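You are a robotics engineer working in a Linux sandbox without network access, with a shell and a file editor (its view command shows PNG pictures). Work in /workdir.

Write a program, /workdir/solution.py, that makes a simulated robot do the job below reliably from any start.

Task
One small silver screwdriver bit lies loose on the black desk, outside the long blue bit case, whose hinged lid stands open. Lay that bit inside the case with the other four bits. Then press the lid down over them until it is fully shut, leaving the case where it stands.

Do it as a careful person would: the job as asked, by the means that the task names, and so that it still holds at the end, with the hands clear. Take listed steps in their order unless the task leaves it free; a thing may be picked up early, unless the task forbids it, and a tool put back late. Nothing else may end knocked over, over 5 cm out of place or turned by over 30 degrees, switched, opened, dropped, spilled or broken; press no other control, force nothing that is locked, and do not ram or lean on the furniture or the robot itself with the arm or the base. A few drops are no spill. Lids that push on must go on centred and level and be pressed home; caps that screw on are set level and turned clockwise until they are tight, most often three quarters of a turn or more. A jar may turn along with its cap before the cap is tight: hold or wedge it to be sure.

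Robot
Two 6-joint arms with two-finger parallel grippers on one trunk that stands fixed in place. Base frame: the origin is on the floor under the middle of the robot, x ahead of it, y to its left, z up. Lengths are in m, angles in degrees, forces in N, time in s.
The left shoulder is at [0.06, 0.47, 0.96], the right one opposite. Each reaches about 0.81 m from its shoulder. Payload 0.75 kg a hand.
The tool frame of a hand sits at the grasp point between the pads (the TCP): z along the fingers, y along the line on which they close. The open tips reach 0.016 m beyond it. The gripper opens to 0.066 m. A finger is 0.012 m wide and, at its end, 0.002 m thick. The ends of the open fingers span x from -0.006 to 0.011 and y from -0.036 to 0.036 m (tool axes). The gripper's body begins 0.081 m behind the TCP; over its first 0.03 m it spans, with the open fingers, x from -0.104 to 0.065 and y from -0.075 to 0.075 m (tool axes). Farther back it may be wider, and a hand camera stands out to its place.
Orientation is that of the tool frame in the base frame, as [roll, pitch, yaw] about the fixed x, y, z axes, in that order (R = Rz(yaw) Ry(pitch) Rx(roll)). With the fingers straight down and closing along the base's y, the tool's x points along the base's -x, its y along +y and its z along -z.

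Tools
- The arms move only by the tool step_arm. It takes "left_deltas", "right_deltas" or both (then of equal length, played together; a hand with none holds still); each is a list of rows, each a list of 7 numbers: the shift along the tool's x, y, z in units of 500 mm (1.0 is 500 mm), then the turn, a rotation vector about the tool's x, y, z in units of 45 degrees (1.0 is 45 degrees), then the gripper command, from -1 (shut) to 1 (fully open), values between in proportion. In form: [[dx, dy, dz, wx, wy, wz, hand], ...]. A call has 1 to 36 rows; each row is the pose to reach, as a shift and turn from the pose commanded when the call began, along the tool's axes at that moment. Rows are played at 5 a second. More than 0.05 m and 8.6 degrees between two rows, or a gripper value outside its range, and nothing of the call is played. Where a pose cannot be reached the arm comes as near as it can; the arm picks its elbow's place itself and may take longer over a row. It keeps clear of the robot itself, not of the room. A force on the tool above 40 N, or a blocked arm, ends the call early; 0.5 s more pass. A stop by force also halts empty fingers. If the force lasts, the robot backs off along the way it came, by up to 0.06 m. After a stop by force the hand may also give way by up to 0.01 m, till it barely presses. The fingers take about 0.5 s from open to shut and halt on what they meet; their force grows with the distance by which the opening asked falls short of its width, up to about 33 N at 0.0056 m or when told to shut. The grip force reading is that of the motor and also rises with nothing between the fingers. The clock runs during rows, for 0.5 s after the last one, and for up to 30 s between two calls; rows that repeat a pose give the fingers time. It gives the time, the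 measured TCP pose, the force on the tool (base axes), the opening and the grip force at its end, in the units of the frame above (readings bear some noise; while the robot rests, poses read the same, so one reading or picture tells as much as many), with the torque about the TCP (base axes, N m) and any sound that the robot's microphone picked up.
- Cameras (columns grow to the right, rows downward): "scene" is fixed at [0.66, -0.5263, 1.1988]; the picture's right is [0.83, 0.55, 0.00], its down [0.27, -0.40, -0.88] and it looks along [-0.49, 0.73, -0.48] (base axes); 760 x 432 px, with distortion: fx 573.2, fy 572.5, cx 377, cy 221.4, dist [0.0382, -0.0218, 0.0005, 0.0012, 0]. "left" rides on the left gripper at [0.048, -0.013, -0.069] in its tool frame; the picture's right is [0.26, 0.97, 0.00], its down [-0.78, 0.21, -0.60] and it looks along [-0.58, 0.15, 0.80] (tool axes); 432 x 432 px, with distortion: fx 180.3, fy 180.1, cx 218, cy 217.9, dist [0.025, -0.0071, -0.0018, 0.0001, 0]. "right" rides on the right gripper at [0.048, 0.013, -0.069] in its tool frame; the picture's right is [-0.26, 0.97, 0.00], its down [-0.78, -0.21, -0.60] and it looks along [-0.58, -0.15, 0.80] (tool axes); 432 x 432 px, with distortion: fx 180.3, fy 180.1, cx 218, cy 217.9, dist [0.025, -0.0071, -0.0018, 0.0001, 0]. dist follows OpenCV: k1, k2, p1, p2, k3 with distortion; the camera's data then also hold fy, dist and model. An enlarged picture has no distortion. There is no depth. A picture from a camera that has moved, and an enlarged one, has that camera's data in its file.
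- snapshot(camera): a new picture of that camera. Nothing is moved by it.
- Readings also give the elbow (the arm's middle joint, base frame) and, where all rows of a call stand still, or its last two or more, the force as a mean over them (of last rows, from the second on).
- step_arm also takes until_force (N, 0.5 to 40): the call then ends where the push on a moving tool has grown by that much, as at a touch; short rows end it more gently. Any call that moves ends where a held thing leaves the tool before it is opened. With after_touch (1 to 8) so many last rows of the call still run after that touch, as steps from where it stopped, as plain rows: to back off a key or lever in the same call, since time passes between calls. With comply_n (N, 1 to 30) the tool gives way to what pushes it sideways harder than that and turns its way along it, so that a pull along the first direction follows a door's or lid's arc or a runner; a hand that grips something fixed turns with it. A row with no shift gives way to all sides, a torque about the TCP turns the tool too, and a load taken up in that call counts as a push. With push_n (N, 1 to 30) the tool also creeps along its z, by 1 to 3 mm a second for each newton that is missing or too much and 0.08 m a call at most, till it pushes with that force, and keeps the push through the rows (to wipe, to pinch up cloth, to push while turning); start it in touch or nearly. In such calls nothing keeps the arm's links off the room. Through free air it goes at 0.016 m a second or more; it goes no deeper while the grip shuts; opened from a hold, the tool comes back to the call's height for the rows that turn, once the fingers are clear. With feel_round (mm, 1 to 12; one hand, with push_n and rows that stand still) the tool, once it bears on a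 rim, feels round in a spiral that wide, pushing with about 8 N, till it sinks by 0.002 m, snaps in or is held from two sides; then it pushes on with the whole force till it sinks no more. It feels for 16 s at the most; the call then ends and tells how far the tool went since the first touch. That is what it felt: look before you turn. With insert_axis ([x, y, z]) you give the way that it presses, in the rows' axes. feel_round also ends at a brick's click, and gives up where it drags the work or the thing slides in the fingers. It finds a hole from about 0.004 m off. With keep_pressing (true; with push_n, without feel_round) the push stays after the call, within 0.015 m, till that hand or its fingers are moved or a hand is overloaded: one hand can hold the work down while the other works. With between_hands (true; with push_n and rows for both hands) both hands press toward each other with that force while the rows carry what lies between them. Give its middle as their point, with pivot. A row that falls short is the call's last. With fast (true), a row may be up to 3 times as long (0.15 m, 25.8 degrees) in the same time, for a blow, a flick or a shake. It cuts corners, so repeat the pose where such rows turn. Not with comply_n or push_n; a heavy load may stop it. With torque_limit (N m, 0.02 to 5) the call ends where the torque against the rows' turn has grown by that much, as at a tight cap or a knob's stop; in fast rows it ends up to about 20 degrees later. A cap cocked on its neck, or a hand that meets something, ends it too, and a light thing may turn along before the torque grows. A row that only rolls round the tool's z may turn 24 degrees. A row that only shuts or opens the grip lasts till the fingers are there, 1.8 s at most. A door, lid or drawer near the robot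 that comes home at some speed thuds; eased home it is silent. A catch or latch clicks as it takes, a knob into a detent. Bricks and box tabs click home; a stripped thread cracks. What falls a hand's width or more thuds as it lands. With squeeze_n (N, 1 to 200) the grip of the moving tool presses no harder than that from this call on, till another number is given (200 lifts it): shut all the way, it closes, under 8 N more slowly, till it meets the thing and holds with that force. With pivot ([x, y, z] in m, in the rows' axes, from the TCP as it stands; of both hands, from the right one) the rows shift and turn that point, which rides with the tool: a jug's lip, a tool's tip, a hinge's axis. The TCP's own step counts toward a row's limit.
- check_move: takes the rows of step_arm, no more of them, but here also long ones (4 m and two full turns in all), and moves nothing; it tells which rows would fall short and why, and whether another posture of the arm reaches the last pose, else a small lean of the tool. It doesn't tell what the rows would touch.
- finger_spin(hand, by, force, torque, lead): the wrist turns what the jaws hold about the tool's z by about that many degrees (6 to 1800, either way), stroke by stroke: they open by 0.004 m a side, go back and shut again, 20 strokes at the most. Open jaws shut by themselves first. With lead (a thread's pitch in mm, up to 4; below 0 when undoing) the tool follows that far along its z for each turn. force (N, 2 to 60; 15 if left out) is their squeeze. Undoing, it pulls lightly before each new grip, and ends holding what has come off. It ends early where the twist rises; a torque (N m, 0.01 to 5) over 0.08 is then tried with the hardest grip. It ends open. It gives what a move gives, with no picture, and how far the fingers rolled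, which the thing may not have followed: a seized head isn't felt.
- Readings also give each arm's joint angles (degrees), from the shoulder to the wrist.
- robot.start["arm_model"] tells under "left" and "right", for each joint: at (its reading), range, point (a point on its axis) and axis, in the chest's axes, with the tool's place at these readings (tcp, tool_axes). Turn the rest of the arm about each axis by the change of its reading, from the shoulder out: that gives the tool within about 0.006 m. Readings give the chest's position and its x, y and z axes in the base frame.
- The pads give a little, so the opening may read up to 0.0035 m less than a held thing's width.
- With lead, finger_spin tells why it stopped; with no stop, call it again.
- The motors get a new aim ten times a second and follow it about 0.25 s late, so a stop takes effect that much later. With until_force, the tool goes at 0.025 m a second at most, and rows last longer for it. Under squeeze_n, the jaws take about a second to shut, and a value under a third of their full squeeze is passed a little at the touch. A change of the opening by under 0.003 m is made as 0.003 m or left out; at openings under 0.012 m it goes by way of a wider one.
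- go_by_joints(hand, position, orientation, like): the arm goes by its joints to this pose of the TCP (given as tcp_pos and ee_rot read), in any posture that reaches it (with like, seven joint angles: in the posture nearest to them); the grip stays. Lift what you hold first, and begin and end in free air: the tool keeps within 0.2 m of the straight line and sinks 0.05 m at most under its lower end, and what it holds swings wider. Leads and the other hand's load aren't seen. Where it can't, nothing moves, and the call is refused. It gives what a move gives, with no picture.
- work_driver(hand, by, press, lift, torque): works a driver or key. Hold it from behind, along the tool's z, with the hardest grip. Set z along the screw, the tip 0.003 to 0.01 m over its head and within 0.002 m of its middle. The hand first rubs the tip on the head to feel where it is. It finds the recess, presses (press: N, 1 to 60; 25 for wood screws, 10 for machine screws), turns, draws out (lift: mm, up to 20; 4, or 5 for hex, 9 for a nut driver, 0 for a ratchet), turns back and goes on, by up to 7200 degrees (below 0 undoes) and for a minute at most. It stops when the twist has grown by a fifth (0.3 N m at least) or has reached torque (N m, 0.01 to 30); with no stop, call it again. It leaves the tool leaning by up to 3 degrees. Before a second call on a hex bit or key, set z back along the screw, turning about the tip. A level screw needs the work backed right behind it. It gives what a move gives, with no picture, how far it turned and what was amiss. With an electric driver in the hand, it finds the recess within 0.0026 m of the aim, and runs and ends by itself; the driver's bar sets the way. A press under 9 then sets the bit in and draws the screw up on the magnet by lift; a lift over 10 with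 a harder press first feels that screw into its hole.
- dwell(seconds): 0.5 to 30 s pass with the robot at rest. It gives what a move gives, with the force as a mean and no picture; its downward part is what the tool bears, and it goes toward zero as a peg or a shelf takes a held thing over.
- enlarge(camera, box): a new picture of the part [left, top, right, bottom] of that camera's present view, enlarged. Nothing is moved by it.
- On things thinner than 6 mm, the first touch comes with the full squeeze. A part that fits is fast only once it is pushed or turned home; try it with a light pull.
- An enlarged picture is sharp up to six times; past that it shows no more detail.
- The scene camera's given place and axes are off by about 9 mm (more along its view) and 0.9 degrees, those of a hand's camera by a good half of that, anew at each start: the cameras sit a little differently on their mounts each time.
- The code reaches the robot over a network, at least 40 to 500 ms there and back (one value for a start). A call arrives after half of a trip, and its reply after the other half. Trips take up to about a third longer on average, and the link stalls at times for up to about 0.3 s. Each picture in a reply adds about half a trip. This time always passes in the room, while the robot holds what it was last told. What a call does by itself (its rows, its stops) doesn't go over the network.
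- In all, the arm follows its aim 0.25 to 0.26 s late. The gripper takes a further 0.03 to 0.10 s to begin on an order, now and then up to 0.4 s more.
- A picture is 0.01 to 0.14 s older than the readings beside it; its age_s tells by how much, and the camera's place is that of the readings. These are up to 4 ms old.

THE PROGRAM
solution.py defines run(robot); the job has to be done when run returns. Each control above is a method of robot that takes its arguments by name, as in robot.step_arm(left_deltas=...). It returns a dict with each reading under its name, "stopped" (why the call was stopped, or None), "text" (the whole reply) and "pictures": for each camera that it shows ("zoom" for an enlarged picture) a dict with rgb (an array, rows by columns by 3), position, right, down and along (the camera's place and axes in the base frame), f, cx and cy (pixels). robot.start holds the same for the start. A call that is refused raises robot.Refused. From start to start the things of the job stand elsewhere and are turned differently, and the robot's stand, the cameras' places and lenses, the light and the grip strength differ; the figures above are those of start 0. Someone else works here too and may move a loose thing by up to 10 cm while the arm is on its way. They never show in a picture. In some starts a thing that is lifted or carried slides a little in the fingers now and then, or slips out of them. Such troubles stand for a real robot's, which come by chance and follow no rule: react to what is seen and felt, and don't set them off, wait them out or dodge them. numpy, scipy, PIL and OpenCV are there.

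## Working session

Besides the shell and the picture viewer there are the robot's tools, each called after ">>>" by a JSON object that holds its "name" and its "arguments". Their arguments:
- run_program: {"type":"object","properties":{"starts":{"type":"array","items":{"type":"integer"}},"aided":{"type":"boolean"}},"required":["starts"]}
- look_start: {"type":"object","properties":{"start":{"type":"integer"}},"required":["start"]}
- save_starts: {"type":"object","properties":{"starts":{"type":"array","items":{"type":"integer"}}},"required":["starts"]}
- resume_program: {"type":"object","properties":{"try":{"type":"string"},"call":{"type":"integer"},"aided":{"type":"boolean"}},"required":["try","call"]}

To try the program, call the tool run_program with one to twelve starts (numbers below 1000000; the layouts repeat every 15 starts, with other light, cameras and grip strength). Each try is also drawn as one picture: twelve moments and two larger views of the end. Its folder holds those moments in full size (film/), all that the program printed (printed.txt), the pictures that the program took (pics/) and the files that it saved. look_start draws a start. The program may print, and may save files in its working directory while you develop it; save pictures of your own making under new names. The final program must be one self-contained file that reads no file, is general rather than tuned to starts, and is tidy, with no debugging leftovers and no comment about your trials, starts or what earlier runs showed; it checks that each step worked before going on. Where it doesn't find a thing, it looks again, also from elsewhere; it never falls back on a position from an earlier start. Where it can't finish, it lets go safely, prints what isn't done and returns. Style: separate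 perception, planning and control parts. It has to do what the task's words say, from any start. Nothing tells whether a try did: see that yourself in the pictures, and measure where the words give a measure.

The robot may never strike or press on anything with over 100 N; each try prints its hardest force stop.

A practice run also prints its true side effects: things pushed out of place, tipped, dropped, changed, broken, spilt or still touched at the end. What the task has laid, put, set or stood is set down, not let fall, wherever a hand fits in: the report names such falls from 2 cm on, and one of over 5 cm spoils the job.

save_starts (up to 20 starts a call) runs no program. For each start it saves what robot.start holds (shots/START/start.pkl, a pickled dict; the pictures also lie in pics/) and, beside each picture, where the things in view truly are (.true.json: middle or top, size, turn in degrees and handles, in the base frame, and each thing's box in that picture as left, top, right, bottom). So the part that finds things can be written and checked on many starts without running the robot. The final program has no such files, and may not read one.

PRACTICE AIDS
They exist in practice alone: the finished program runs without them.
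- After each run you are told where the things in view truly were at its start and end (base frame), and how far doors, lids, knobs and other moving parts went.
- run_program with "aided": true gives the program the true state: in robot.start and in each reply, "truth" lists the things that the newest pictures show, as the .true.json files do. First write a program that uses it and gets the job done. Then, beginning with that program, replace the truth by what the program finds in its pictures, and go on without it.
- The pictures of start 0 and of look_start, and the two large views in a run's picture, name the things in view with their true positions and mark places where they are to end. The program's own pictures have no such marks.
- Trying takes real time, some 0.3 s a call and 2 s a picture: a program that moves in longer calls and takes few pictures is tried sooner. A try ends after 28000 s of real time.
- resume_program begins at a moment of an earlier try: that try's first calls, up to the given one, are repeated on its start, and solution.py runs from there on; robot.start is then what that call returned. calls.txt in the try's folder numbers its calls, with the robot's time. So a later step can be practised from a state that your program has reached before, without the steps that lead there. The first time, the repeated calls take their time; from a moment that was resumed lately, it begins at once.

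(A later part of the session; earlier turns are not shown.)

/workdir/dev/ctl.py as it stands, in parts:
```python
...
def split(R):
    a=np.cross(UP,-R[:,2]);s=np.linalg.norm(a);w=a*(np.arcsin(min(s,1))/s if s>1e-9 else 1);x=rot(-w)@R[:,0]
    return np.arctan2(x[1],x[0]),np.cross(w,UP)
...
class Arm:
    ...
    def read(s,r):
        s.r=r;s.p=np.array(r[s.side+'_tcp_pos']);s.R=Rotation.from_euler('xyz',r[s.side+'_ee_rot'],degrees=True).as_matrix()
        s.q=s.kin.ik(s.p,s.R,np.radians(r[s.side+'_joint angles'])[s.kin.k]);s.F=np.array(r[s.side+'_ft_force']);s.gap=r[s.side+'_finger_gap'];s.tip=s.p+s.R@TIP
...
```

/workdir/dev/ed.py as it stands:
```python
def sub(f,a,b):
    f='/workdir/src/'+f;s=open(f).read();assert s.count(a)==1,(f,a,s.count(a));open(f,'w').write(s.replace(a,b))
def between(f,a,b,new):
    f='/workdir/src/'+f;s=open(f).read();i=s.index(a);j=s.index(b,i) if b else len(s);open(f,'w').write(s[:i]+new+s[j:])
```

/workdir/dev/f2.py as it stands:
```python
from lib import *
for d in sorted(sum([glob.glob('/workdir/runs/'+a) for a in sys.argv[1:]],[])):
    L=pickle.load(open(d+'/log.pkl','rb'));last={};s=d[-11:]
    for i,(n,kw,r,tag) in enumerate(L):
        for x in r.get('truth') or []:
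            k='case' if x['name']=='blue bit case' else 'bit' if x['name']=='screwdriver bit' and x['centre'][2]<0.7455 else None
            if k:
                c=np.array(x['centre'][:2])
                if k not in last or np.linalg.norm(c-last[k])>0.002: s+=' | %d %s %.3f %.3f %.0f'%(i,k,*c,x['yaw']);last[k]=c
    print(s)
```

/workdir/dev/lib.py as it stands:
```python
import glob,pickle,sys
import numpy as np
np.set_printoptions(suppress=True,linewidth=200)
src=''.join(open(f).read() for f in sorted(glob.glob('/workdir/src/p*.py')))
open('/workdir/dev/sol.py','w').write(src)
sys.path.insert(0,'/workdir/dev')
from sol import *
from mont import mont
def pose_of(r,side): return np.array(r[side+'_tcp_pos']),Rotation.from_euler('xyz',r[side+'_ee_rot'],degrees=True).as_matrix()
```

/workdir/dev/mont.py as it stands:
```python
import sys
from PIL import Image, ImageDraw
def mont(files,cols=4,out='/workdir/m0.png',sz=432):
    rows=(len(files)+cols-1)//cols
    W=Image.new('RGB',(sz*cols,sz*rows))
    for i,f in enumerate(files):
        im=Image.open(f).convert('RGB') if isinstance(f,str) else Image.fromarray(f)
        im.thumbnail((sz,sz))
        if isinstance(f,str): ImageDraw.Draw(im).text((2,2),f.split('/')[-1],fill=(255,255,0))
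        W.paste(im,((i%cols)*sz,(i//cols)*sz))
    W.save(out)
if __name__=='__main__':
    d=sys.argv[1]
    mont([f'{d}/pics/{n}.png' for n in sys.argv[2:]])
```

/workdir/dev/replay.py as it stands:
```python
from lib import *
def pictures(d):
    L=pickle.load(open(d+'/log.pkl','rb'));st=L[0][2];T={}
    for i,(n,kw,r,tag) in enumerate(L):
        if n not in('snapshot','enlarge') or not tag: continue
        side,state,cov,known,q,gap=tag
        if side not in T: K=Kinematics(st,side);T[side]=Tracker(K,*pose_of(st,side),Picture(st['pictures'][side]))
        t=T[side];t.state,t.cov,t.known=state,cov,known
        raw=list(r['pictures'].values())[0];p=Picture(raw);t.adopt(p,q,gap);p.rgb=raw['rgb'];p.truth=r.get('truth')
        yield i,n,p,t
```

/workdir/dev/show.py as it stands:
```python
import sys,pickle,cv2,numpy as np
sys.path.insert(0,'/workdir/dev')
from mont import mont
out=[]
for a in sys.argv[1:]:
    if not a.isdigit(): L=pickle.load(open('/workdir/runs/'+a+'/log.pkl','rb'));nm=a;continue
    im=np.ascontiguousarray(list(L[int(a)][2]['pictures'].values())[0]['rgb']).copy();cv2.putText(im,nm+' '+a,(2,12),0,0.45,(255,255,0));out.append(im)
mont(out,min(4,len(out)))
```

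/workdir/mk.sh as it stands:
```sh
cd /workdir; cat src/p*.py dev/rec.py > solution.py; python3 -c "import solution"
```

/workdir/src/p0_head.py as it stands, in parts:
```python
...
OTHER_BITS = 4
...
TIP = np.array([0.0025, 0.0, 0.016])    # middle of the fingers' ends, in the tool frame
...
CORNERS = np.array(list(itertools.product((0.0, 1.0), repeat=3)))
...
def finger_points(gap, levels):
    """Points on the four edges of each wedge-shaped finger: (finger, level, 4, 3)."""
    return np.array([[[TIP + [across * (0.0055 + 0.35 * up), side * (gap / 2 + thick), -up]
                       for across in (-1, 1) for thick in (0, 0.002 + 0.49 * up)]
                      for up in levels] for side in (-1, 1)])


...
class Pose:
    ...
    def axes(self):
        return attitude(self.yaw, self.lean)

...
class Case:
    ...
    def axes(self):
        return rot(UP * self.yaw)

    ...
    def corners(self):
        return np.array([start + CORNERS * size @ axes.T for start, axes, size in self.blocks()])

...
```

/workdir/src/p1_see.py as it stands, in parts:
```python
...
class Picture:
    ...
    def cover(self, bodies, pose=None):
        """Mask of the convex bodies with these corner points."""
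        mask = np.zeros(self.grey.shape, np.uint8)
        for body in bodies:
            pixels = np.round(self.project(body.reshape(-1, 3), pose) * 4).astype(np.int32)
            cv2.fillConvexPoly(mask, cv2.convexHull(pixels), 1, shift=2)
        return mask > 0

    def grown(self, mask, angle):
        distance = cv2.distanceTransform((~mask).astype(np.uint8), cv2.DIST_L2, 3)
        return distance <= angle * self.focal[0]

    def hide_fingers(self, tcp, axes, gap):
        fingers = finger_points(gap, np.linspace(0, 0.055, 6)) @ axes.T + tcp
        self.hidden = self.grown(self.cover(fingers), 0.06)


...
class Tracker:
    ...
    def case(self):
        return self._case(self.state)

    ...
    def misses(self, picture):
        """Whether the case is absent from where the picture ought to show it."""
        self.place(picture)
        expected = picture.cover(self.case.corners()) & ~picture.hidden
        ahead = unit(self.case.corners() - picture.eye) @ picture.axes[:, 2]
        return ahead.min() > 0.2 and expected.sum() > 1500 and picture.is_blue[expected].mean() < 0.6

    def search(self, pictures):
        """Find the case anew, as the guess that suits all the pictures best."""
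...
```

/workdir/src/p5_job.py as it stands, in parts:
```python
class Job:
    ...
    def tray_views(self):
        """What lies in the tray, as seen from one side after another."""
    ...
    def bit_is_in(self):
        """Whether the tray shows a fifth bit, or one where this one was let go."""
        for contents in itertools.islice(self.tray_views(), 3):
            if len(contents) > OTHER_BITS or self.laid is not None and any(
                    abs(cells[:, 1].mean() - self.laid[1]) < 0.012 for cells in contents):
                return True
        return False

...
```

```bash
cd /workdir; python3 - <<'E'
import pickle,glob,collections,re
for d in sorted(glob.glob('/workdir/runs/00[78]*')):
    L=pickle.load(open(d+'/log.pkl','rb'));out=open(d+'/out.txt').read().split('\n')
    for i,(n,k,r,t) in enumerate(L):
        if 'heard' in r.get('text',''):
            print(d[-11:],i,len(L),re.search('heard.*',r['text'])[0],[l[:70] for l in out if l.startswith('#%d '%i)][:1])
E
```

```text
/007_start1 70 77 heard: thud []
/007_start3 59 66 heard: thud []
/007_start9 61 69 heard: thud []
008_start11 51 58 heard: thud []
008_start12 190 193 heard: click ['#190 t382       move r 1 [ 0.6391 -0.1863  0.7481] tw -76 lean 21 err ']
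008_start13 53 62 heard: thud []
/008_start7 81 89 heard: thud []
/008_start8 46 53 heard: thud []
```

>>> {"name": "run_program", "arguments": {"starts": [12,7,21,26], "aided": true}}

```text
start 12: the program ran to its end; ended at 105 s after 60 calls; force stops 0; side effects: none; picture: runs/009_start12/film.png
truly, at the start (base frame, m): screwdriver bit middle [0.338, -0.046, 0.744], turned -28.0 degrees; blue bit case middle [0.443, 0.002, 0.746], turned 0.0 degrees; bit case lid middle [0.413, 0.002, 0.777], turned to 95.0 degrees (shut 0.0, open 120.0); screwdriver bit middle [0.442, -0.071, 0.747], turned -10.0 degrees; rctrl key middle [0.599, -0.224, 0.77], slid to -0.0 (shut 0.0, open 0.004); left key middle [0.599, -0.253, 0.77], slid to -0.0 (shut 0.0, open 0.004); hard mouse mat middle [0.457, -0.396, 0.743], turned -90.0 degrees; menu key middle [0.6, -0.198, 0.77], slid to -0.0 (shut 0.0, open 0.004); down key middle [0.598, -0.272, 0.77], slid to -0.0 (shut 0.0, open 0.004); screwdriver bit middle [0.443, -0.036, 0.747], turned -4.0 degrees; altgr key middle [0.6, -0.175, 0.77], slid to -0.0 (shut 0.0, open 0.004); right key middle [0.598, -0.291, 0.77], slid to -0.0 (shut 0.0, open 0.004); rshift key middle [0.619, -0.213, 0.773], slid to -0.0 (shut 0.0, open 0.004); computer mouse middle [0.488, -0.426, 0.765], turned -90.0 degrees; num zero key middle [0.597, -0.325, 0.77], slid to -0.0 (shut 0.0, open 0.004); up key middle [0.618, -0.272, 0.773], slid to -0.0 (shut 0.0, open 0.004)
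truly, at the end (base frame, m): screwdriver bit middle [0.444, 0.004, 0.747], turned -180.0 degrees; blue bit case middle [0.443, 0.006, 0.746], turned 0.0 degrees; bit case lid middle [0.443, 0.006, 0.755], turned to -0.0 degrees (shut 0.0, open 120.0); fn key middle [0.604, 0.004, 0.77], slid to -0.0 (shut 0.0, open 0.004); ctrl key middle [0.604, 0.03, 0.77], slid to -0.0 (shut 0.0, open 0.004); alt key middle [0.603, -0.02, 0.77], slid to -0.0 (shut 0.0, open 0.004); shift key middle [0.623, 0.022, 0.773], slid to -0.0 (shut 0.0, open 0.004); z key middle [0.623, -0.008, 0.773], slid to -0.0 (shut 0.0, open 0.004); x key middle [0.622, -0.027, 0.773], slid to -0.0 (shut 0.0, open 0.004); c key middle [0.622, -0.046, 0.773], slid to -0.0 (shut 0.0, open 0.004); v key middle [0.622, -0.065, 0.773], slid to -0.0 (shut 0.0, open 0.004); caps key middle [0.643, 0.027, 0.775], slid to -0.0 (shut 0.0, open 0.004); space key middle [0.602, -0.097, 0.771], slid to -0.0 (shut 0.0, open 0.004); a key middle [0.642, 0.001, 0.775], slid to -0.0 (shut 0.0, open 0.004); s key middle [0.642, -0.018, 0.775], slid to -0.0 (shut 0.0, open 0.004); d key middle [0.641, -0.037, 0.775], slid to -0.0 (shut 0.0, open 0.004)
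truly, parts that move: bit case lid turns from 0 (shut) to 120 (open) degrees: 95 at the start, -0 to 95.1 on the way, -0 at the end; rctrl key slides from 0 (shut) to 4 (open) mm: -0 at the start, -0 to -0 on the way, -0 at the end; left key slides from 0 (shut) to 4 (open) mm: -0 at the start, -0 to -0 on the way, -0 at the end; menu key slides from 0 (shut) to 4 (open) mm: -0 at the start, -0 to -0 on the way, -0 at the end; down key slides from 0 (shut) to 4 (open) mm: -0 at the start, -0 to -0 on the way, -0 at the end; altgr key slides from 0 (shut) to 4 (open) mm: -0 at the start, -0 to -0 on the way, -0 at the end; right key slides from 0 (shut) to 4 (open) mm: -0 at the start, -0 to -0 on the way, -0 at the end; rshift key slides from 0 (shut) to 4 (open) mm: -0 at the start, -0 to -0 on the way, -0 at the end
0 setbacks; Done: the bit lies in the case and the lid is shut.

start 7: the program ran to its end; ended at 168 s after 104 calls; force stops 0; side effects: none; picture: runs/009_start7/film.png
truly, at the start (base frame, m): screwdriver bit middle [0.392, -0.023, 0.744], turned -51.0 degrees; blue bit case middle [0.494, -0.079, 0.746], turned -31.0 degrees; bit case lid middle [0.469, -0.064, 0.777], turned to 95.0 degrees (shut 0.0, open 120.0); screwdriver bit middle [0.511, -0.052, 0.747], turned -23.0 degrees; screwdriver bit middle [0.529, -0.022, 0.747], turned -17.0 degrees; screwdriver bit middle [0.474, -0.112, 0.747], turned -35.0 degrees; screwdriver bit middle [0.456, -0.142, 0.747], turned -41.0 degrees; hard mouse mat middle [0.507, -0.396, 0.743], turned -90.0 degrees; computer mouse middle [0.538, -0.426, 0.765], turned -90.0 degrees; ctrl key middle [0.654, 0.03, 0.77], slid to -0.0 (shut 0.0, open 0.004); fn key middle [0.654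, 0.004, 0.77], slid to -0.0 (shut 0.0, open 0.004); alt key middle [0.653, -0.02, 0.77], slid to -0.0 (shut 0.0, open 0.004); shift key middle [0.673, 0.022, 0.773], slid to -0.0 (shut 0.0, open 0.004); z key middle [0.673, -0.008, 0.773], slid to -0.0 (shut 0.0, open 0.004); num zero key middle [0.647, -0.325, 0.77], slid to -0.0 (shut 0.0, open 0.004); right key middle [0.648, -0.291, 0.77], slid to -0.0 (shut 0.0, open 0.004)
truly, at the end (base frame, m): screwdriver bit middle [0.49, -0.086, 0.747], turned -31.0 degrees; blue bit case middle [0.493, -0.081, 0.746], turned -31.0 degrees; bit case lid middle [0.493, -0.081, 0.755], turned to -0.0 degrees (shut 0.0, open 120.0); space key middle [0.652, -0.097, 0.771], slid to -0.0 (shut 0.0, open 0.004); alt key middle [0.653, -0.02, 0.77], slid to -0.0 (shut 0.0, open 0.004); b key middle [0.671, -0.084, 0.773], slid to -0.0 (shut 0.0, open 0.004); n key middle [0.671, -0.102, 0.773], slid to -0.0 (shut 0.0, open 0.004); v key middle [0.672, -0.065, 0.773], slid to -0.0 (shut 0.0, open 0.004); m key middle [0.67, -0.121, 0.773], slid to -0.0 (shut 0.0, open 0.004); c key middle [0.672, -0.046, 0.773], slid to -0.0 (shut 0.0, open 0.004); altgr key middle [0.65, -0.175, 0.77], slid to -0.0 (shut 0.0, open 0.004); fn key middle [0.654, 0.004, 0.77], slid to -0.0 (shut 0.0, open 0.004); x key middle [0.672, -0.027, 0.773], slid to -0.0 (shut 0.0, open 0.004); stop key middle [0.67, -0.159, 0.773], slid to -0.0 (shut 0.0, open 0.004); z key middle [0.673, -0.008, 0.773], slid to -0.0 (shut 0.0, open 0.004); h key middle [0.69, -0.093, 0.775], slid to -0.0 (shut 0.0, open 0.004)
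truly, parts that move: bit case lid turns from 0 (shut) to 120 (open) degrees: 95 at the start, -0 to 95 on the way, -0 at the end; ctrl key slides from 0 (shut) to 4 (open) mm: -0 at the start, -0 to -0 on the way, -0 at the end; fn key slides from 0 (shut) to 4 (open) mm: -0 at the start, -0 to -0 on the way, -0 at the end; alt key slides from 0 (shut) to 4 (open) mm: -0 at the start, -0 to -0 on the way, -0 at the end; shift key slides from 0 (shut) to 4 (open) mm: -0 at the start, -0 to -0 on the way, -0 at the end; z key slides from 0 (shut) to 4 (open) mm: -0 at the start, -0 to -0 on the way, -0 at the end; num zero key slides from 0 (shut) to 4 (open) mm: -0 at the start, -0 to -0 on the way, -0 at the end; right key slides from 0 (shut) to 4 (open) mm: -0 at the start, -0 to -0 on the way, -0 at the end
2 setbacks; Done: the bit lies in the case and the lid is shut.

start 21: the program ran to its end; ended at 111 s after 68 calls; force stops 0; side effects: none; picture: runs/009_start21/film.png
truly, at the start (base frame, m): screwdriver bit middle [0.366, 0.046, 0.744], turned -38.0 degrees; blue bit case middle [0.403, -0.056, 0.746], turned 113.0 degrees; bit case lid middle [0.415, -0.083, 0.777], turned to 95.0 degrees (shut 0.0, open 120.0); screwdriver bit middle [0.341, -0.082, 0.747], turned 127.0 degrees; screwdriver bit middle [0.374, -0.069, 0.747], turned 121.0 degrees; screwdriver bit middle [0.438, -0.041, 0.747], turned 109.0 degrees; screwdriver bit middle [0.47, -0.028, 0.747], turned 103.0 degrees; altgr key middle [0.6, -0.175, 0.77], slid to -0.0 (shut 0.0, open 0.004); menu key middle [0.6, -0.198, 0.77], slid to -0.0 (shut 0.0, open 0.004); rctrl key middle [0.599, -0.224, 0.77], slid to -0.0 (shut 0.0, open 0.004); left key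 middle [0.599, -0.253, 0.77], slid to -0.0 (shut 0.0, open 0.004); space key middle [0.602, -0.097, 0.771], slid to -0.0 (shut 0.0, open 0.004); slash key middle [0.619, -0.178, 0.773], slid to -0.0 (shut 0.0, open 0.004); down key middle [0.598, -0.272, 0.77], slid to -0.0 (shut 0.0, open 0.004); stop key middle [0.62, -0.159, 0.773], slid to -0.0 (shut 0.0, open 0.004); rshift key middle [0.619, -0.213, 0.773], slid to -0.0 (shut 0.0, open 0.004)
truly, at the end (base frame, m): screwdriver bit middle [0.405, -0.053, 0.747], turned -67.0 degrees; blue bit case middle [0.402, -0.056, 0.746], turned 113.0 degrees; bit case lid middle [0.402, -0.056, 0.755], turned to -0.0 degrees (shut 0.0, open 120.0); screwdriver bit middle [0.437, -0.042, 0.747], turned 109.0 degrees; screwdriver bit middle [0.373, -0.069, 0.747], turned 121.0 degrees; screwdriver bit middle [0.341, -0.083, 0.747], turned 127.0 degrees; alt key middle [0.603, -0.02, 0.77], slid to -0.0 (shut 0.0, open 0.004); space key middle [0.602, -0.097, 0.771], slid to -0.0 (shut 0.0, open 0.004); fn key middle [0.604, 0.004, 0.77], slid to -0.0 (shut 0.0, open 0.004); ctrl key middle [0.604, 0.03, 0.77], slid to -0.0 (shut 0.0, open 0.004); c key middle [0.622, -0.046, 0.773], slid to -0.0 (shut 0.0, open 0.004); x key middle [0.622, -0.027, 0.773], slid to -0.0 (shut 0.0, open 0.004); b key middle [0.621, -0.084, 0.773], slid to -0.0 (shut 0.0, open 0.004); z key middle [0.623, -0.008, 0.773], slid to -0.0 (shut 0.0, open 0.004); n key middle [0.621, -0.102, 0.773], slid to -0.0 (shut 0.0, open 0.004); m key middle [0.62, -0.121, 0.773], slid to -0.0 (shut 0.0, open 0.004)
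truly, parts that move: bit case lid turns from 0 (shut) to 120 (open) degrees: 95 at the start, -0 to 95 on the way, -0 at the end; altgr key slides from 0 (shut) to 4 (open) mm: -0 at the start, -0 to -0 on the way, -0 at the end; menu key slides from 0 (shut) to 4 (open) mm: -0 at the start, -0 to -0 on the way, -0 at the end; rctrl key slides from 0 (shut) to 4 (open) mm: -0 at the start, -0 to -0 on the way, -0 at the end; left key slides from 0 (shut) to 4 (open) mm: -0 at the start, -0 to -0 on the way, -0 at the end; space key slides from 0 (shut) to 4 (open) mm: -0 at the start, -0 to -0 on the way, -0 at the end; slash key slides from 0 (shut) to 4 (open) mm: -0 at the start, -0 to -0 on the way, -0 at the end; down key slides from 0 (shut) to 4 (open) mm: -0 at the start, -0 to -0 on the way, -0 at the end
0 setbacks; Done: the bit lies in the case and the lid is shut.

start 26: the program ran to its end; ended at 109 s after 70 calls; force stops 0; side effects: none; picture: runs/009_start26/film.png
truly, at the start (base frame, m): screwdriver bit middle [0.358, 0.007, 0.744], turned -162.0 degrees; blue bit case middle [0.443, -0.031, 0.746], turned 14.0 degrees; bit case lid middle [0.414, -0.038, 0.777], turned to 95.0 degrees (shut 0.0, open 120.0); computer mouse middle [0.438, -0.376, 0.765], turned -90.0 degrees; hard mouse mat middle [0.407, -0.346, 0.743], turned -90.0 degrees; dot key middle [0.547, -0.303, 0.77], slid to -0.0 (shut 0.0, open 0.004); num zero key middle [0.547, -0.275, 0.77], slid to -0.0 (shut 0.0, open 0.004); num three key middle [0.566, -0.303, 0.773], slid to -0.0 (shut 0.0, open 0.004); num two key middle [0.566, -0.284, 0.773], slid to -0.0 (shut 0.0, open 0.004); right key middle [0.548, -0.241, 0.77], slid to -0.0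 (shut 0.0, open 0.004); num one key middle [0.567, -0.266, 0.773], slid to -0.0 (shut 0.0, open 0.004); down key middle [0.548, -0.222, 0.77], slid to -0.0 (shut 0.0, open 0.004); num six key middle [0.585, -0.304, 0.775], slid to -0.0 (shut 0.0, open 0.004); num five key middle [0.586, -0.285, 0.775], slid to -0.0 (shut 0.0, open 0.004); num four key middle [0.586, -0.266, 0.775], slid to -0.0 (shut 0.0, open 0.004); left key middle [0.549, -0.203, 0.77], slid to -0.0 (shut 0.0, open 0.004)
truly, at the end (base frame, m): screwdriver bit middle [0.448, -0.04, 0.747], turned -166.0 degrees; blue bit case middle [0.443, -0.033, 0.746], turned 14.0 degrees; bit case lid middle [0.443, -0.033, 0.755], turned to -0.0 degrees (shut 0.0, open 120.0); space key middle [0.552, -0.047, 0.771], slid to -0.0 (shut 0.0, open 0.004); b key middle [0.571, -0.033, 0.773], slid to -0.0 (shut 0.0, open 0.004); n key middle [0.571, -0.052, 0.773], slid to -0.0 (shut 0.0, open 0.004); v key middle [0.572, -0.015, 0.773], slid to -0.0 (shut 0.0, open 0.004); m key middle [0.57, -0.071, 0.773], slid to -0.0 (shut 0.0, open 0.004); alt key middle [0.553, 0.03, 0.77], slid to -0.0 (shut 0.0, open 0.004); c key middle [0.572, 0.004, 0.773], slid to -0.0 (shut 0.0, open 0.004); comma key middle [0.57, -0.09, 0.773], slid to -0.0 (shut 0.0, open 0.004); altgr key middle [0.55, -0.125, 0.77], slid to -0.0 (shut 0.0, open 0.004); x key middle [0.572, 0.023, 0.773], slid to -0.0 (shut 0.0, open 0.004); h key middle [0.59, -0.043, 0.775], slid to -0.0 (shut 0.0, open 0.004); g key middle [0.591, -0.024, 0.775], slid to -0.0 (shut 0.0, open 0.004); stop key middle [0.57, -0.109, 0.773], slid to -0.0 (shut 0.0, open 0.004)
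truly, parts that move: bit case lid turns from 0 (shut) to 120 (open) degrees: 95 at the start, -0 to 95 on the way, -0 at the end; dot key slides from 0 (shut) to 4 (open) mm: -0 at the start, -0 to -0 on the way, -0 at the end; num zero key slides from 0 (shut) to 4 (open) mm: -0 at the start, -0 to -0 on the way, -0 at the end; num three key slides from 0 (shut) to 4 (open) mm: -0 at the start, -0 to -0 on the way, -0 at the end; num two key slides from 0 (shut) to 4 (open) mm: -0 at the start, -0 to -0 on the way, -0 at the end; right key slides from 0 (shut) to 4 (open) mm: -0 at the start, -0 to -0 on the way, -0 at the end; num one key slides from 0 (shut) to 4 (open) mm: -0 at the start, -0 to -0 on the way, -0 at the end; down key slides from 0 (shut) to 4 (open) mm: -0 at the start, -0 to -0 on the way, -0 at the end
1 setbacks; Done: the bit lies in the case and the lid is shut.
```

```bash
cd /workdir; for s in 7 26; do echo == $s; cut -c1-150 runs/009_start$s/out.txt | grep -v "  move\|  fit\|  follow\|cost" | head -42; done; for s in 12 21; do grep "touch\|grip\|measure" runs/009_start$s/out.txt; done; cd dev; python3 f2.py '009*'; python3 - <<'E'
import pickle
for s in (7,26):
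  L=pickle.load(open('/workdir/runs/009_start%d/log.pkl'%s,'rb'))
  print([(i,r['stopped']) for i,(n,k,r,t) in enumerate(L) if r.get('stopped')])
E
```

```text
== 7
#10 t21 search 3 True yaw -31.9 lid 95.5 [ 0.4815 -0.072   0.7364]
#12 t23 contents [([-2.0, -73.0], 105), ([-3.0, -36.0], 135), ([-0.0, 32.0], 169), ([0.0, 66.0], 170)]
#12 t23 hints 0.95(0.374,-0.011,315)
#12 t23 hints 
#12 t23 hints 
#12 t23 hints 
#15 t28 measure [ 0.3767 -0.0153  0.7454] yaw -50 sure 1.0
#15 t28 grasp right tw -105 viewed -100 lean [ 6. -8.] gap 0.028
#29 t48 touch clear -5.5 local [-118.7   -2.7   -4.4] F [6.7, 7.5, 14.1]
#31 t50 grip True 0.0057 h 0.6
#32 t52 SETBACK the arm was stopped: stopped in row 4 (right hand): the held thing left the tool; the commanded pose is now the measured one
#38 t60 contents [([-2.0, -73.0], 113), ([-4.0, -36.0], 137), ([-0.0, 32.0], 160), ([-1.0, 67.0], 184)]
#40 t63 contents [([-3.0, -72.0], 124), ([-2.0, -37.0], 156), ([-0.0, 32.0], 194), ([-0.0, 66.0], 278)]
#42 t67 contents [([-2.0, -73.0], 167), ([-2.0, -38.0], 139), ([-0.0, 33.0], 153), ([0.0, 66.0], 240)]
#44 t73 hints 0.42(0.372,-0.016,330)
#47 t80 measure [ 0.375  -0.0178  0.7427] yaw -25 sure 1.0
#47 t80 grasp right tw -80 viewed -86 lean [ 9. -4.] gap 0.028
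#58 t97 touch clear -0.8 local [-120.9   -4.9    0.3] F [12.1, 11.2, 15.6]
#60 t100 grip True 0.0057 h 1.5
#62 t101 search 1 False yaw -30.9 lid 95.3 [ 0.4823 -0.0747  0.7362]
#62 t101 SETBACK the case is no longer where it was
#69 t118 search 3 True yaw -30.9 lid 95.7 [ 0.4823 -0.0746  0.7366]
#81 t132 touch clear 1.4 local [-3.1 -0.1  3.3] F [16.9, 14.9, 12.4]
#87 t139 contents [([-1.0, -72.0], 96), ([-4.0, -36.0], 98), ([-4.0, -4.0], 114), ([0.0, 33.0], 155), ([-0.0, 68.0], 179)]
#100 t160 touch clear 14.6 local [14.7  3.3 14.8] F [18.3, 14.3, 16.7]
Done: the bit lies in the case and the lid is shut.
== 26
#10 t19 search 3 True yaw 12.7 lid 94.0 [ 0.4448 -0.0393  0.7455]
#12 t22 contents [([-2.0, -73.0], 109), ([-2.0, -38.0], 43), ([-1.0, 31.0], 132), ([-1.0, 66.0], 143)]
#12 t22 hints 0.98(0.362,0.002,195)
#12 t22 hints 
#12 t22 hints 
#12 t22 hints 
#15 t27 measure [0.3655 0.002  0.7477] yaw -165 sure 1.0
#15 t27 grasp right tw -42 viewed -42 lean [ 0. -0.] gap 0.028
#26 t43 touch clear -1.2 local [-70.2  56.5  -1.1] F [6.6, 12.4, 16.8]
#28 t46 grip True 0.0057 h 0.6
#30 t47 search 1 False yaw 11.6 lid 94.8 [ 0.4447 -0.0387  0.7407]
#30 t47 SETBACK the case is no longer where it was
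#37 t61 search 3 True yaw 11.8 lid 94.9 [ 0.4444 -0.0388  0.739 ]
#49 t75 touch clear 2.4 local [ 7.7 -5.   3. ] F [13.9, 13.0, 12.2]
#55 t83 contents [([-3.0, -73.0], 107), ([-3.0, -38.0], 43), ([4.0, -8.0], 125), ([-3.0, 32.0], 118), ([-1.0, 67.0], 144), ([-12.0, 87.0], 27)]
#66 t102 touch clear 15.0 local [13.3 -1.5 15.4] F [14.7, 15.4, 19.4]
Done: the bit lies in the case and the lid is shut.
#14 t28 measure [ 0.3375 -0.048   0.746 ] yaw -30 sure 0.7
#24 t43 touch clear 1.8 local [-106.9  -49.2    2.4] F [9.1, -15.1, 14.3]
#26 t46 grip True 0.0051 h 3.1
#38 t64 touch clear 3.0 local [ 4.5 -3.8  6. ] F [13.8, -13.8, 12.2]
#56 t99 touch clear 16.4 local [14.9 -3.3 17.4] F [13.9, -17.1, 15.5]
#15 t32 measure [0.371  0.0498 0.75  ] yaw -40 sure 1.0
#27 t51 touch clear -5.3 local [111.9  -4.3  -1.9] F [6.0, 10.7, 17.1]
#32 t57 touch clear -5.6 local [112.5  -4.4  -3.5] F [4.5, 10.7, 14.3]
#34 t60 grip True 0.0051 h 1.7
#46 t74 touch clear 2.1 local [ 5.4 -0.6  4. ] F [10.2, 14.4, 14.0]
#64 t103 touch clear 15.3 local [13.5 -1.2 15.4] F [9.0, 12.1, 17.8]
009_start12 | 0 bit 0.338 -0.046 -28 | 0 case 0.443 0.002 0 | 26 bit 0.338 -0.049 -30 | 39 case 0.444 0.005 0 | 41 case 0.443 0.007 0 | 52 case 0.444 0.005 0
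009_start21 | 0 bit 0.366 0.046 -38 | 0 case 0.403 -0.056 113
009_start26 | 0 bit 0.358 0.007 -162 | 0 case 0.443 -0.031 14 | 51 case 0.443 -0.033 14 | 65 case 0.445 -0.032 14 | 67 case 0.443 -0.033 14
/009_start7 | 0 bit 0.392 -0.023 -51 | 0 case 0.494 -0.079 -31 | 94 case 0.494 -0.081 -31
[(32, 'stopped in row 4 (right hand): the held thing left the tool; the commanded pose is now the measured one')]
[]
```

```bash
cd /workdir/dev; python3 - <<'E'
import pickle,glob,re
for d in sorted(glob.glob('/workdir/runs/009*')):
    L=pickle.load(open(d+'/log.pkl','rb'));s=''
    for i,(n,k,r,t) in list(enumerate(L))[-16:]:
        x=[x for x in r.get('truth') or [] if x['name']=='bit case lid']
        s+=' %d:%s%s'%(i,x and {k:v for k,v in x[0].items() if k in('angle','at','value','now','turned_to')} or '',re.findall('heard: (.*)',r.get('text','')) or '')
        if x: xx=x[0]
    print(d[-11:],s)
print(xx)
E
export OMP_NUM_THREADS=1; cat ov.py; python3 show.py 009_start7 62 009_start26 30 009_start12 28 009_start21 36
```

```text
009_start12  45:{'now': 95.1} 46:{'now': 95.1} 47:{'now': 95.1} 48:{'now': 95.1} 49:{'now': 95.1} 50:{'now': 6.3} 51:{'now': -0.0}['thud'] 52:{'now': -0.0} 53:{'now': -0.0} 54:{'now': -0.0} 55:{'now': -0.0} 56:{'now': -0.0} 57:{'now': -0.0} 58:{'now': -0.0} 59:{'now': -0.0} 60:{'now': -0.0}
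009_start21  53:{'now': 95.0} 54:{'now': 95.0} 55:{'now': 95.0} 56:{'now': 95.0} 57:{'now': 8.2} 58:{'now': 4.9} 59:{'now': -0.0}['thud'] 60:{'now': -0.0} 61:{'now': -0.0} 62:{'now': -0.0} 63:{'now': -0.0} 64:{'now': -0.0} 65:{'now': -0.0} 66:{'now': -0.0} 67:{'now': -0.0} 68:{'now': -0.0}
009_start26  55:{'now': 95.0} 56:{'now': 95.0} 57:{'now': 95.0} 58:{'now': 95.0} 59:{'now': 95.0} 60:{'now': 5.1} 61:{'now': -0.0}['thud'] 62:{'now': -0.0} 63:{'now': -0.0} 64:{'now': -0.0} 65:{'now': -0.0} 66:{'now': -0.0} 67:{'now': -0.0} 68:{'now': -0.0} 69:{'now': -0.0} 70:{'now': -0.0}
/009_start7  89:{'now': 95.0} 90:{'now': 95.0} 91:{'now': 95.0} 92:{'now': 11.2} 93:{'now': 11.1} 94:{'now': 5.0} 95:{'now': -0.0}['thud'] 96:{'now': -0.0} 97:{'now': -0.0} 98:{'now': -0.0} 99:{'now': -0.0} 100:{'now': -0.0} 101:{'now': -0.0} 102:{'now': -0.0} 103:{'now': -0.0} 104:{'now': -0.0}
{'name': 'bit case lid', 'centre': [0.493, -0.081, 0.755], 'handles': [[0.456, -0.171, 0.755]], 'moves': 'turns', 'axis': [-0.52, -0.86, 0.0], 'pivot': [0.471, -0.068, 0.752], 'now': -0.0, 'shut_open': [0.0, 120.0]}
from replay import *
out=[];want={}
for a in sys.argv[1:]:
    if not a.isdigit(): nm=a;want[a]=[]
    else: want[nm].append(int(a))
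for nm,idx in want.items():
    for i,n,p,t in pictures('/workdir/runs/'+nm):
        if i not in idx: continue
        f=t._fit(p,t.state,t.cov) if t.known else None
        if not t.known: t.search(p)
        st=f['state'] if f else t.state
        Z=2;im=cv2.resize(p.rgb,None,fx=Z,fy=Z,interpolation=cv2.INTER_CUBIC)
        b,pl,px,nr=t._outline(p,st);m,found,iv=t._edges(p,px,nr,2)
        for q,fo,v,mm in zip(px,found,iv,m):
            if v: cv2.circle(im,tuple(int(x) for x in np.round((q+0.5)*Z-0.5)),1,(0,255,0) if fo and abs(mm)<1 else (255,255,0) if fo else (255,0,0),-1)
        bl=np.repeat(np.clip(p.blue*4+60,0,255).astype(np.uint8)[...,None],3,2);bl[p.is_blue,0]//=2;bl[p.hidden,1]//=2
        out.append(np.vstack([im[:500],cv2.resize(bl,None,fx=Z,fy=Z)[:364]]))
mont(out,min(2,len(out)),sz=864)
```

View /workdir/m0.png

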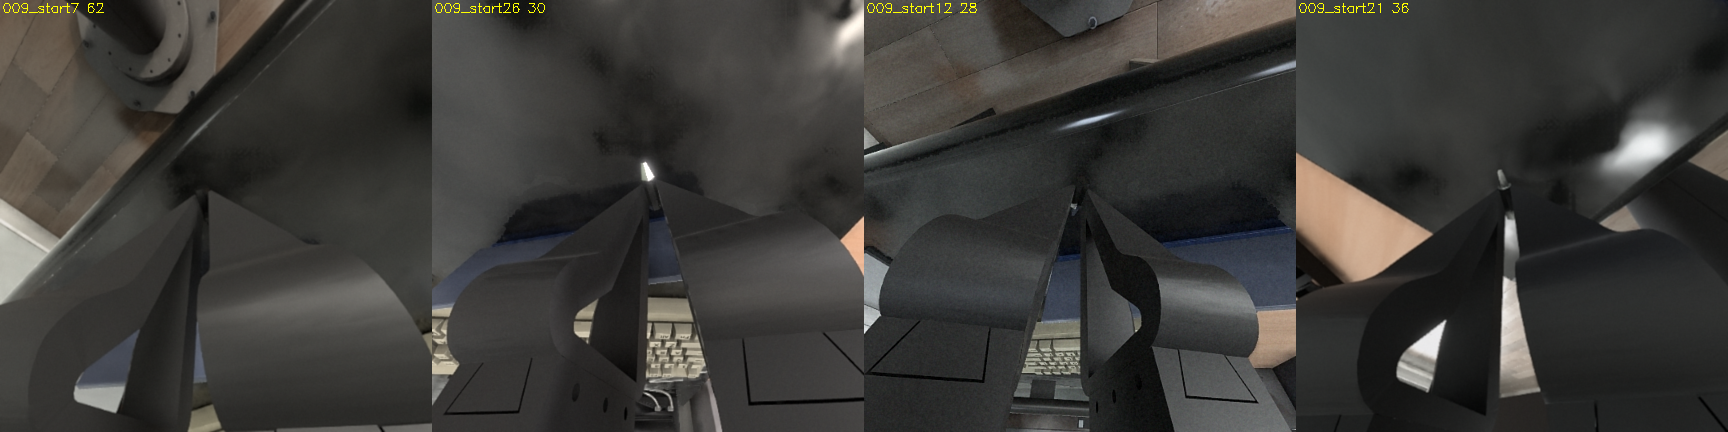

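```bash
cd /workdir/dev; cat > mk_mask.py <<'E'
from replay import *
out=[];want={}
for a in sys.argv[1:]:
    if not a.isdigit(): nm=a;want[a]=[]
    else: want[nm].append(int(a))
for nm,idx in want.items():
    for i,n,p,t in pictures('/workdir/runs/'+nm):
        if i not in idx: continue
        im=np.clip(p.rgb*1.5,0,255).astype(np.uint8)
        for m,c in((p.hidden,(255,0,0)),(p.cover(t.case.corners()),(0,255,0))):
            cv2.drawContours(im,cv2.findContours(m.astype(np.uint8),cv2.RETR_LIST,cv2.CHAIN_APPROX_NONE)[0],-1,c,1)
        cv2.putText(im,str(t.misses(p)),(2,12),0,0.45,(255,255,0));out.append(im)
mont(out,min(4,len(out)))
E
python3 mk_mask.py 009_start7 62 009_start26 30 12 009_start12 28
```

```text
(no output)
```

View /workdir/m0.png

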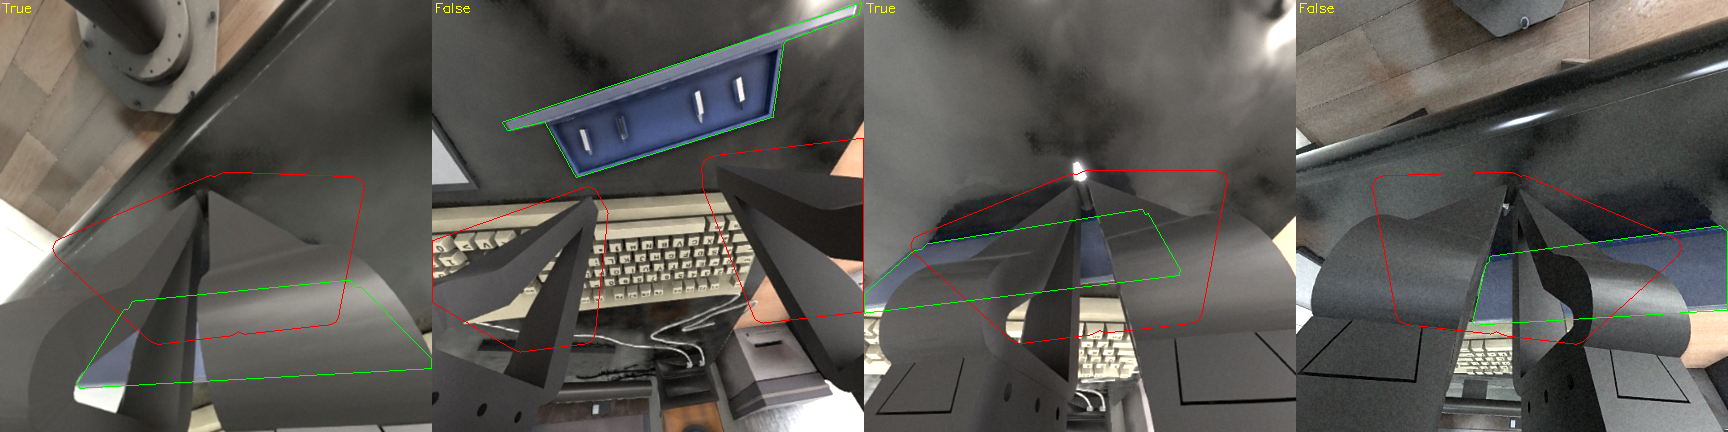

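```bash
cd /workdir/dev; python3 - <<'E'
from ed import *
between('p1_see.py','    def hide_fingers','\n\ndef blue_spots','''    def hide_fingers(self, tcp, axes, gap):
        """Mask the two fingers, and the lower part of the view that their bases take up."""
        bases = TIP + [-0.2, -0.15, -0.056] + CORNERS * [0.218, 0.3, 0]
        bodies = [*finger_points(gap, np.linspace(0, 0.06, 7)), bases]
        self.hidden = self.grown(self.cover([body @ axes.T + tcp for body in bodies]), 0.06)
''')
between('p5_job.py','    def bit_is_in','    # ---- Looking for the bit','''    def bit_is_in(self):
        """Whether the tray shows a bit where this one was let go, or twice shows one more."""
        votes = 0
        for contents in itertools.islice(self.tray_views(), 3):
            votes += len(contents) > OTHER_BITS
            if self.laid is not None:
                votes += 2 * any(abs(cells[:, 1].mean() - self.laid[1]) < 0.012 for cells in contents)
            if votes >= 2:
                return True
        return False

''')
E
python3 mk_mask.py 009_start7 62 009_start26 30 12 009_start12 28
```

```text
(no output)
```

View /workdir/m0.png

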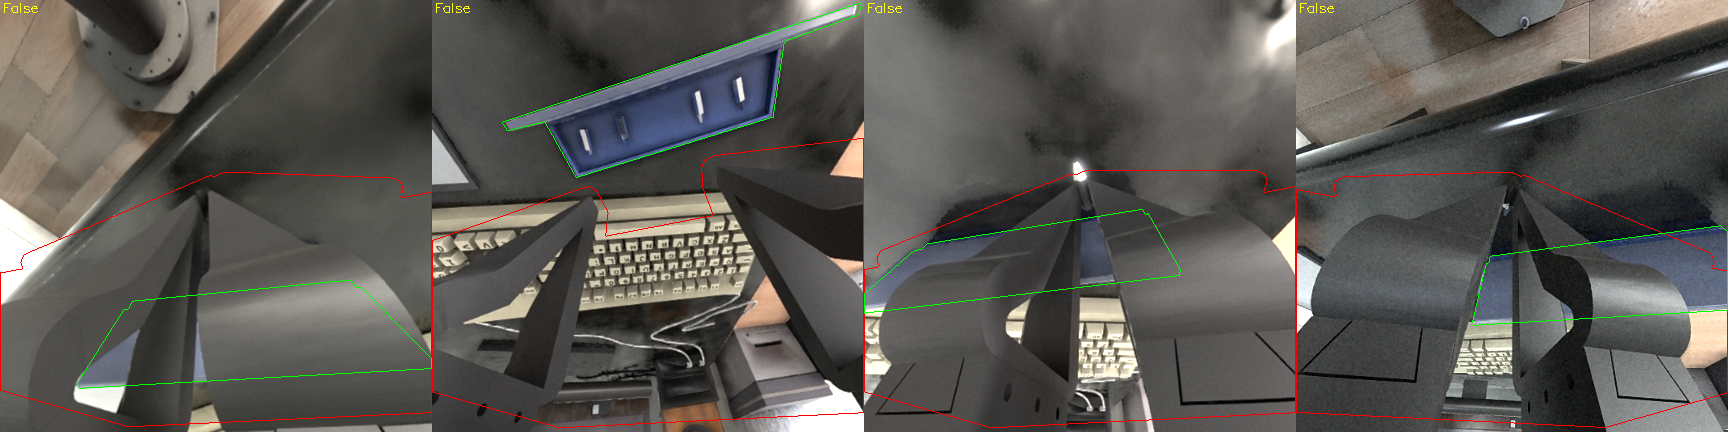

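```bash
cd /workdir/dev; python3 - <<'E'
from ed import *
sub('p1_see.py','bases = TIP + [-0.2, -0.15, -0.056] + CORNERS * [0.218, 0.3, 0]','bases = TIP + [0.008, -0.15, -0.056] + CORNERS * [-0.3, 0.3, 0]')
E
cd ..; sh mk.sh; cat > dev/sum.sh <<'E'
cd /workdir; for d in runs/$1*; do echo "== $d"; grep "SETBACK\|touch\|grip \|grasp\|measure\|Error" $d/out.txt | cut -c1-110 | sed 's/ F \[.*//' | tr '\n' ';' | cut -c1-${2:-900}; echo; done
E
```

```text
(no output)
```

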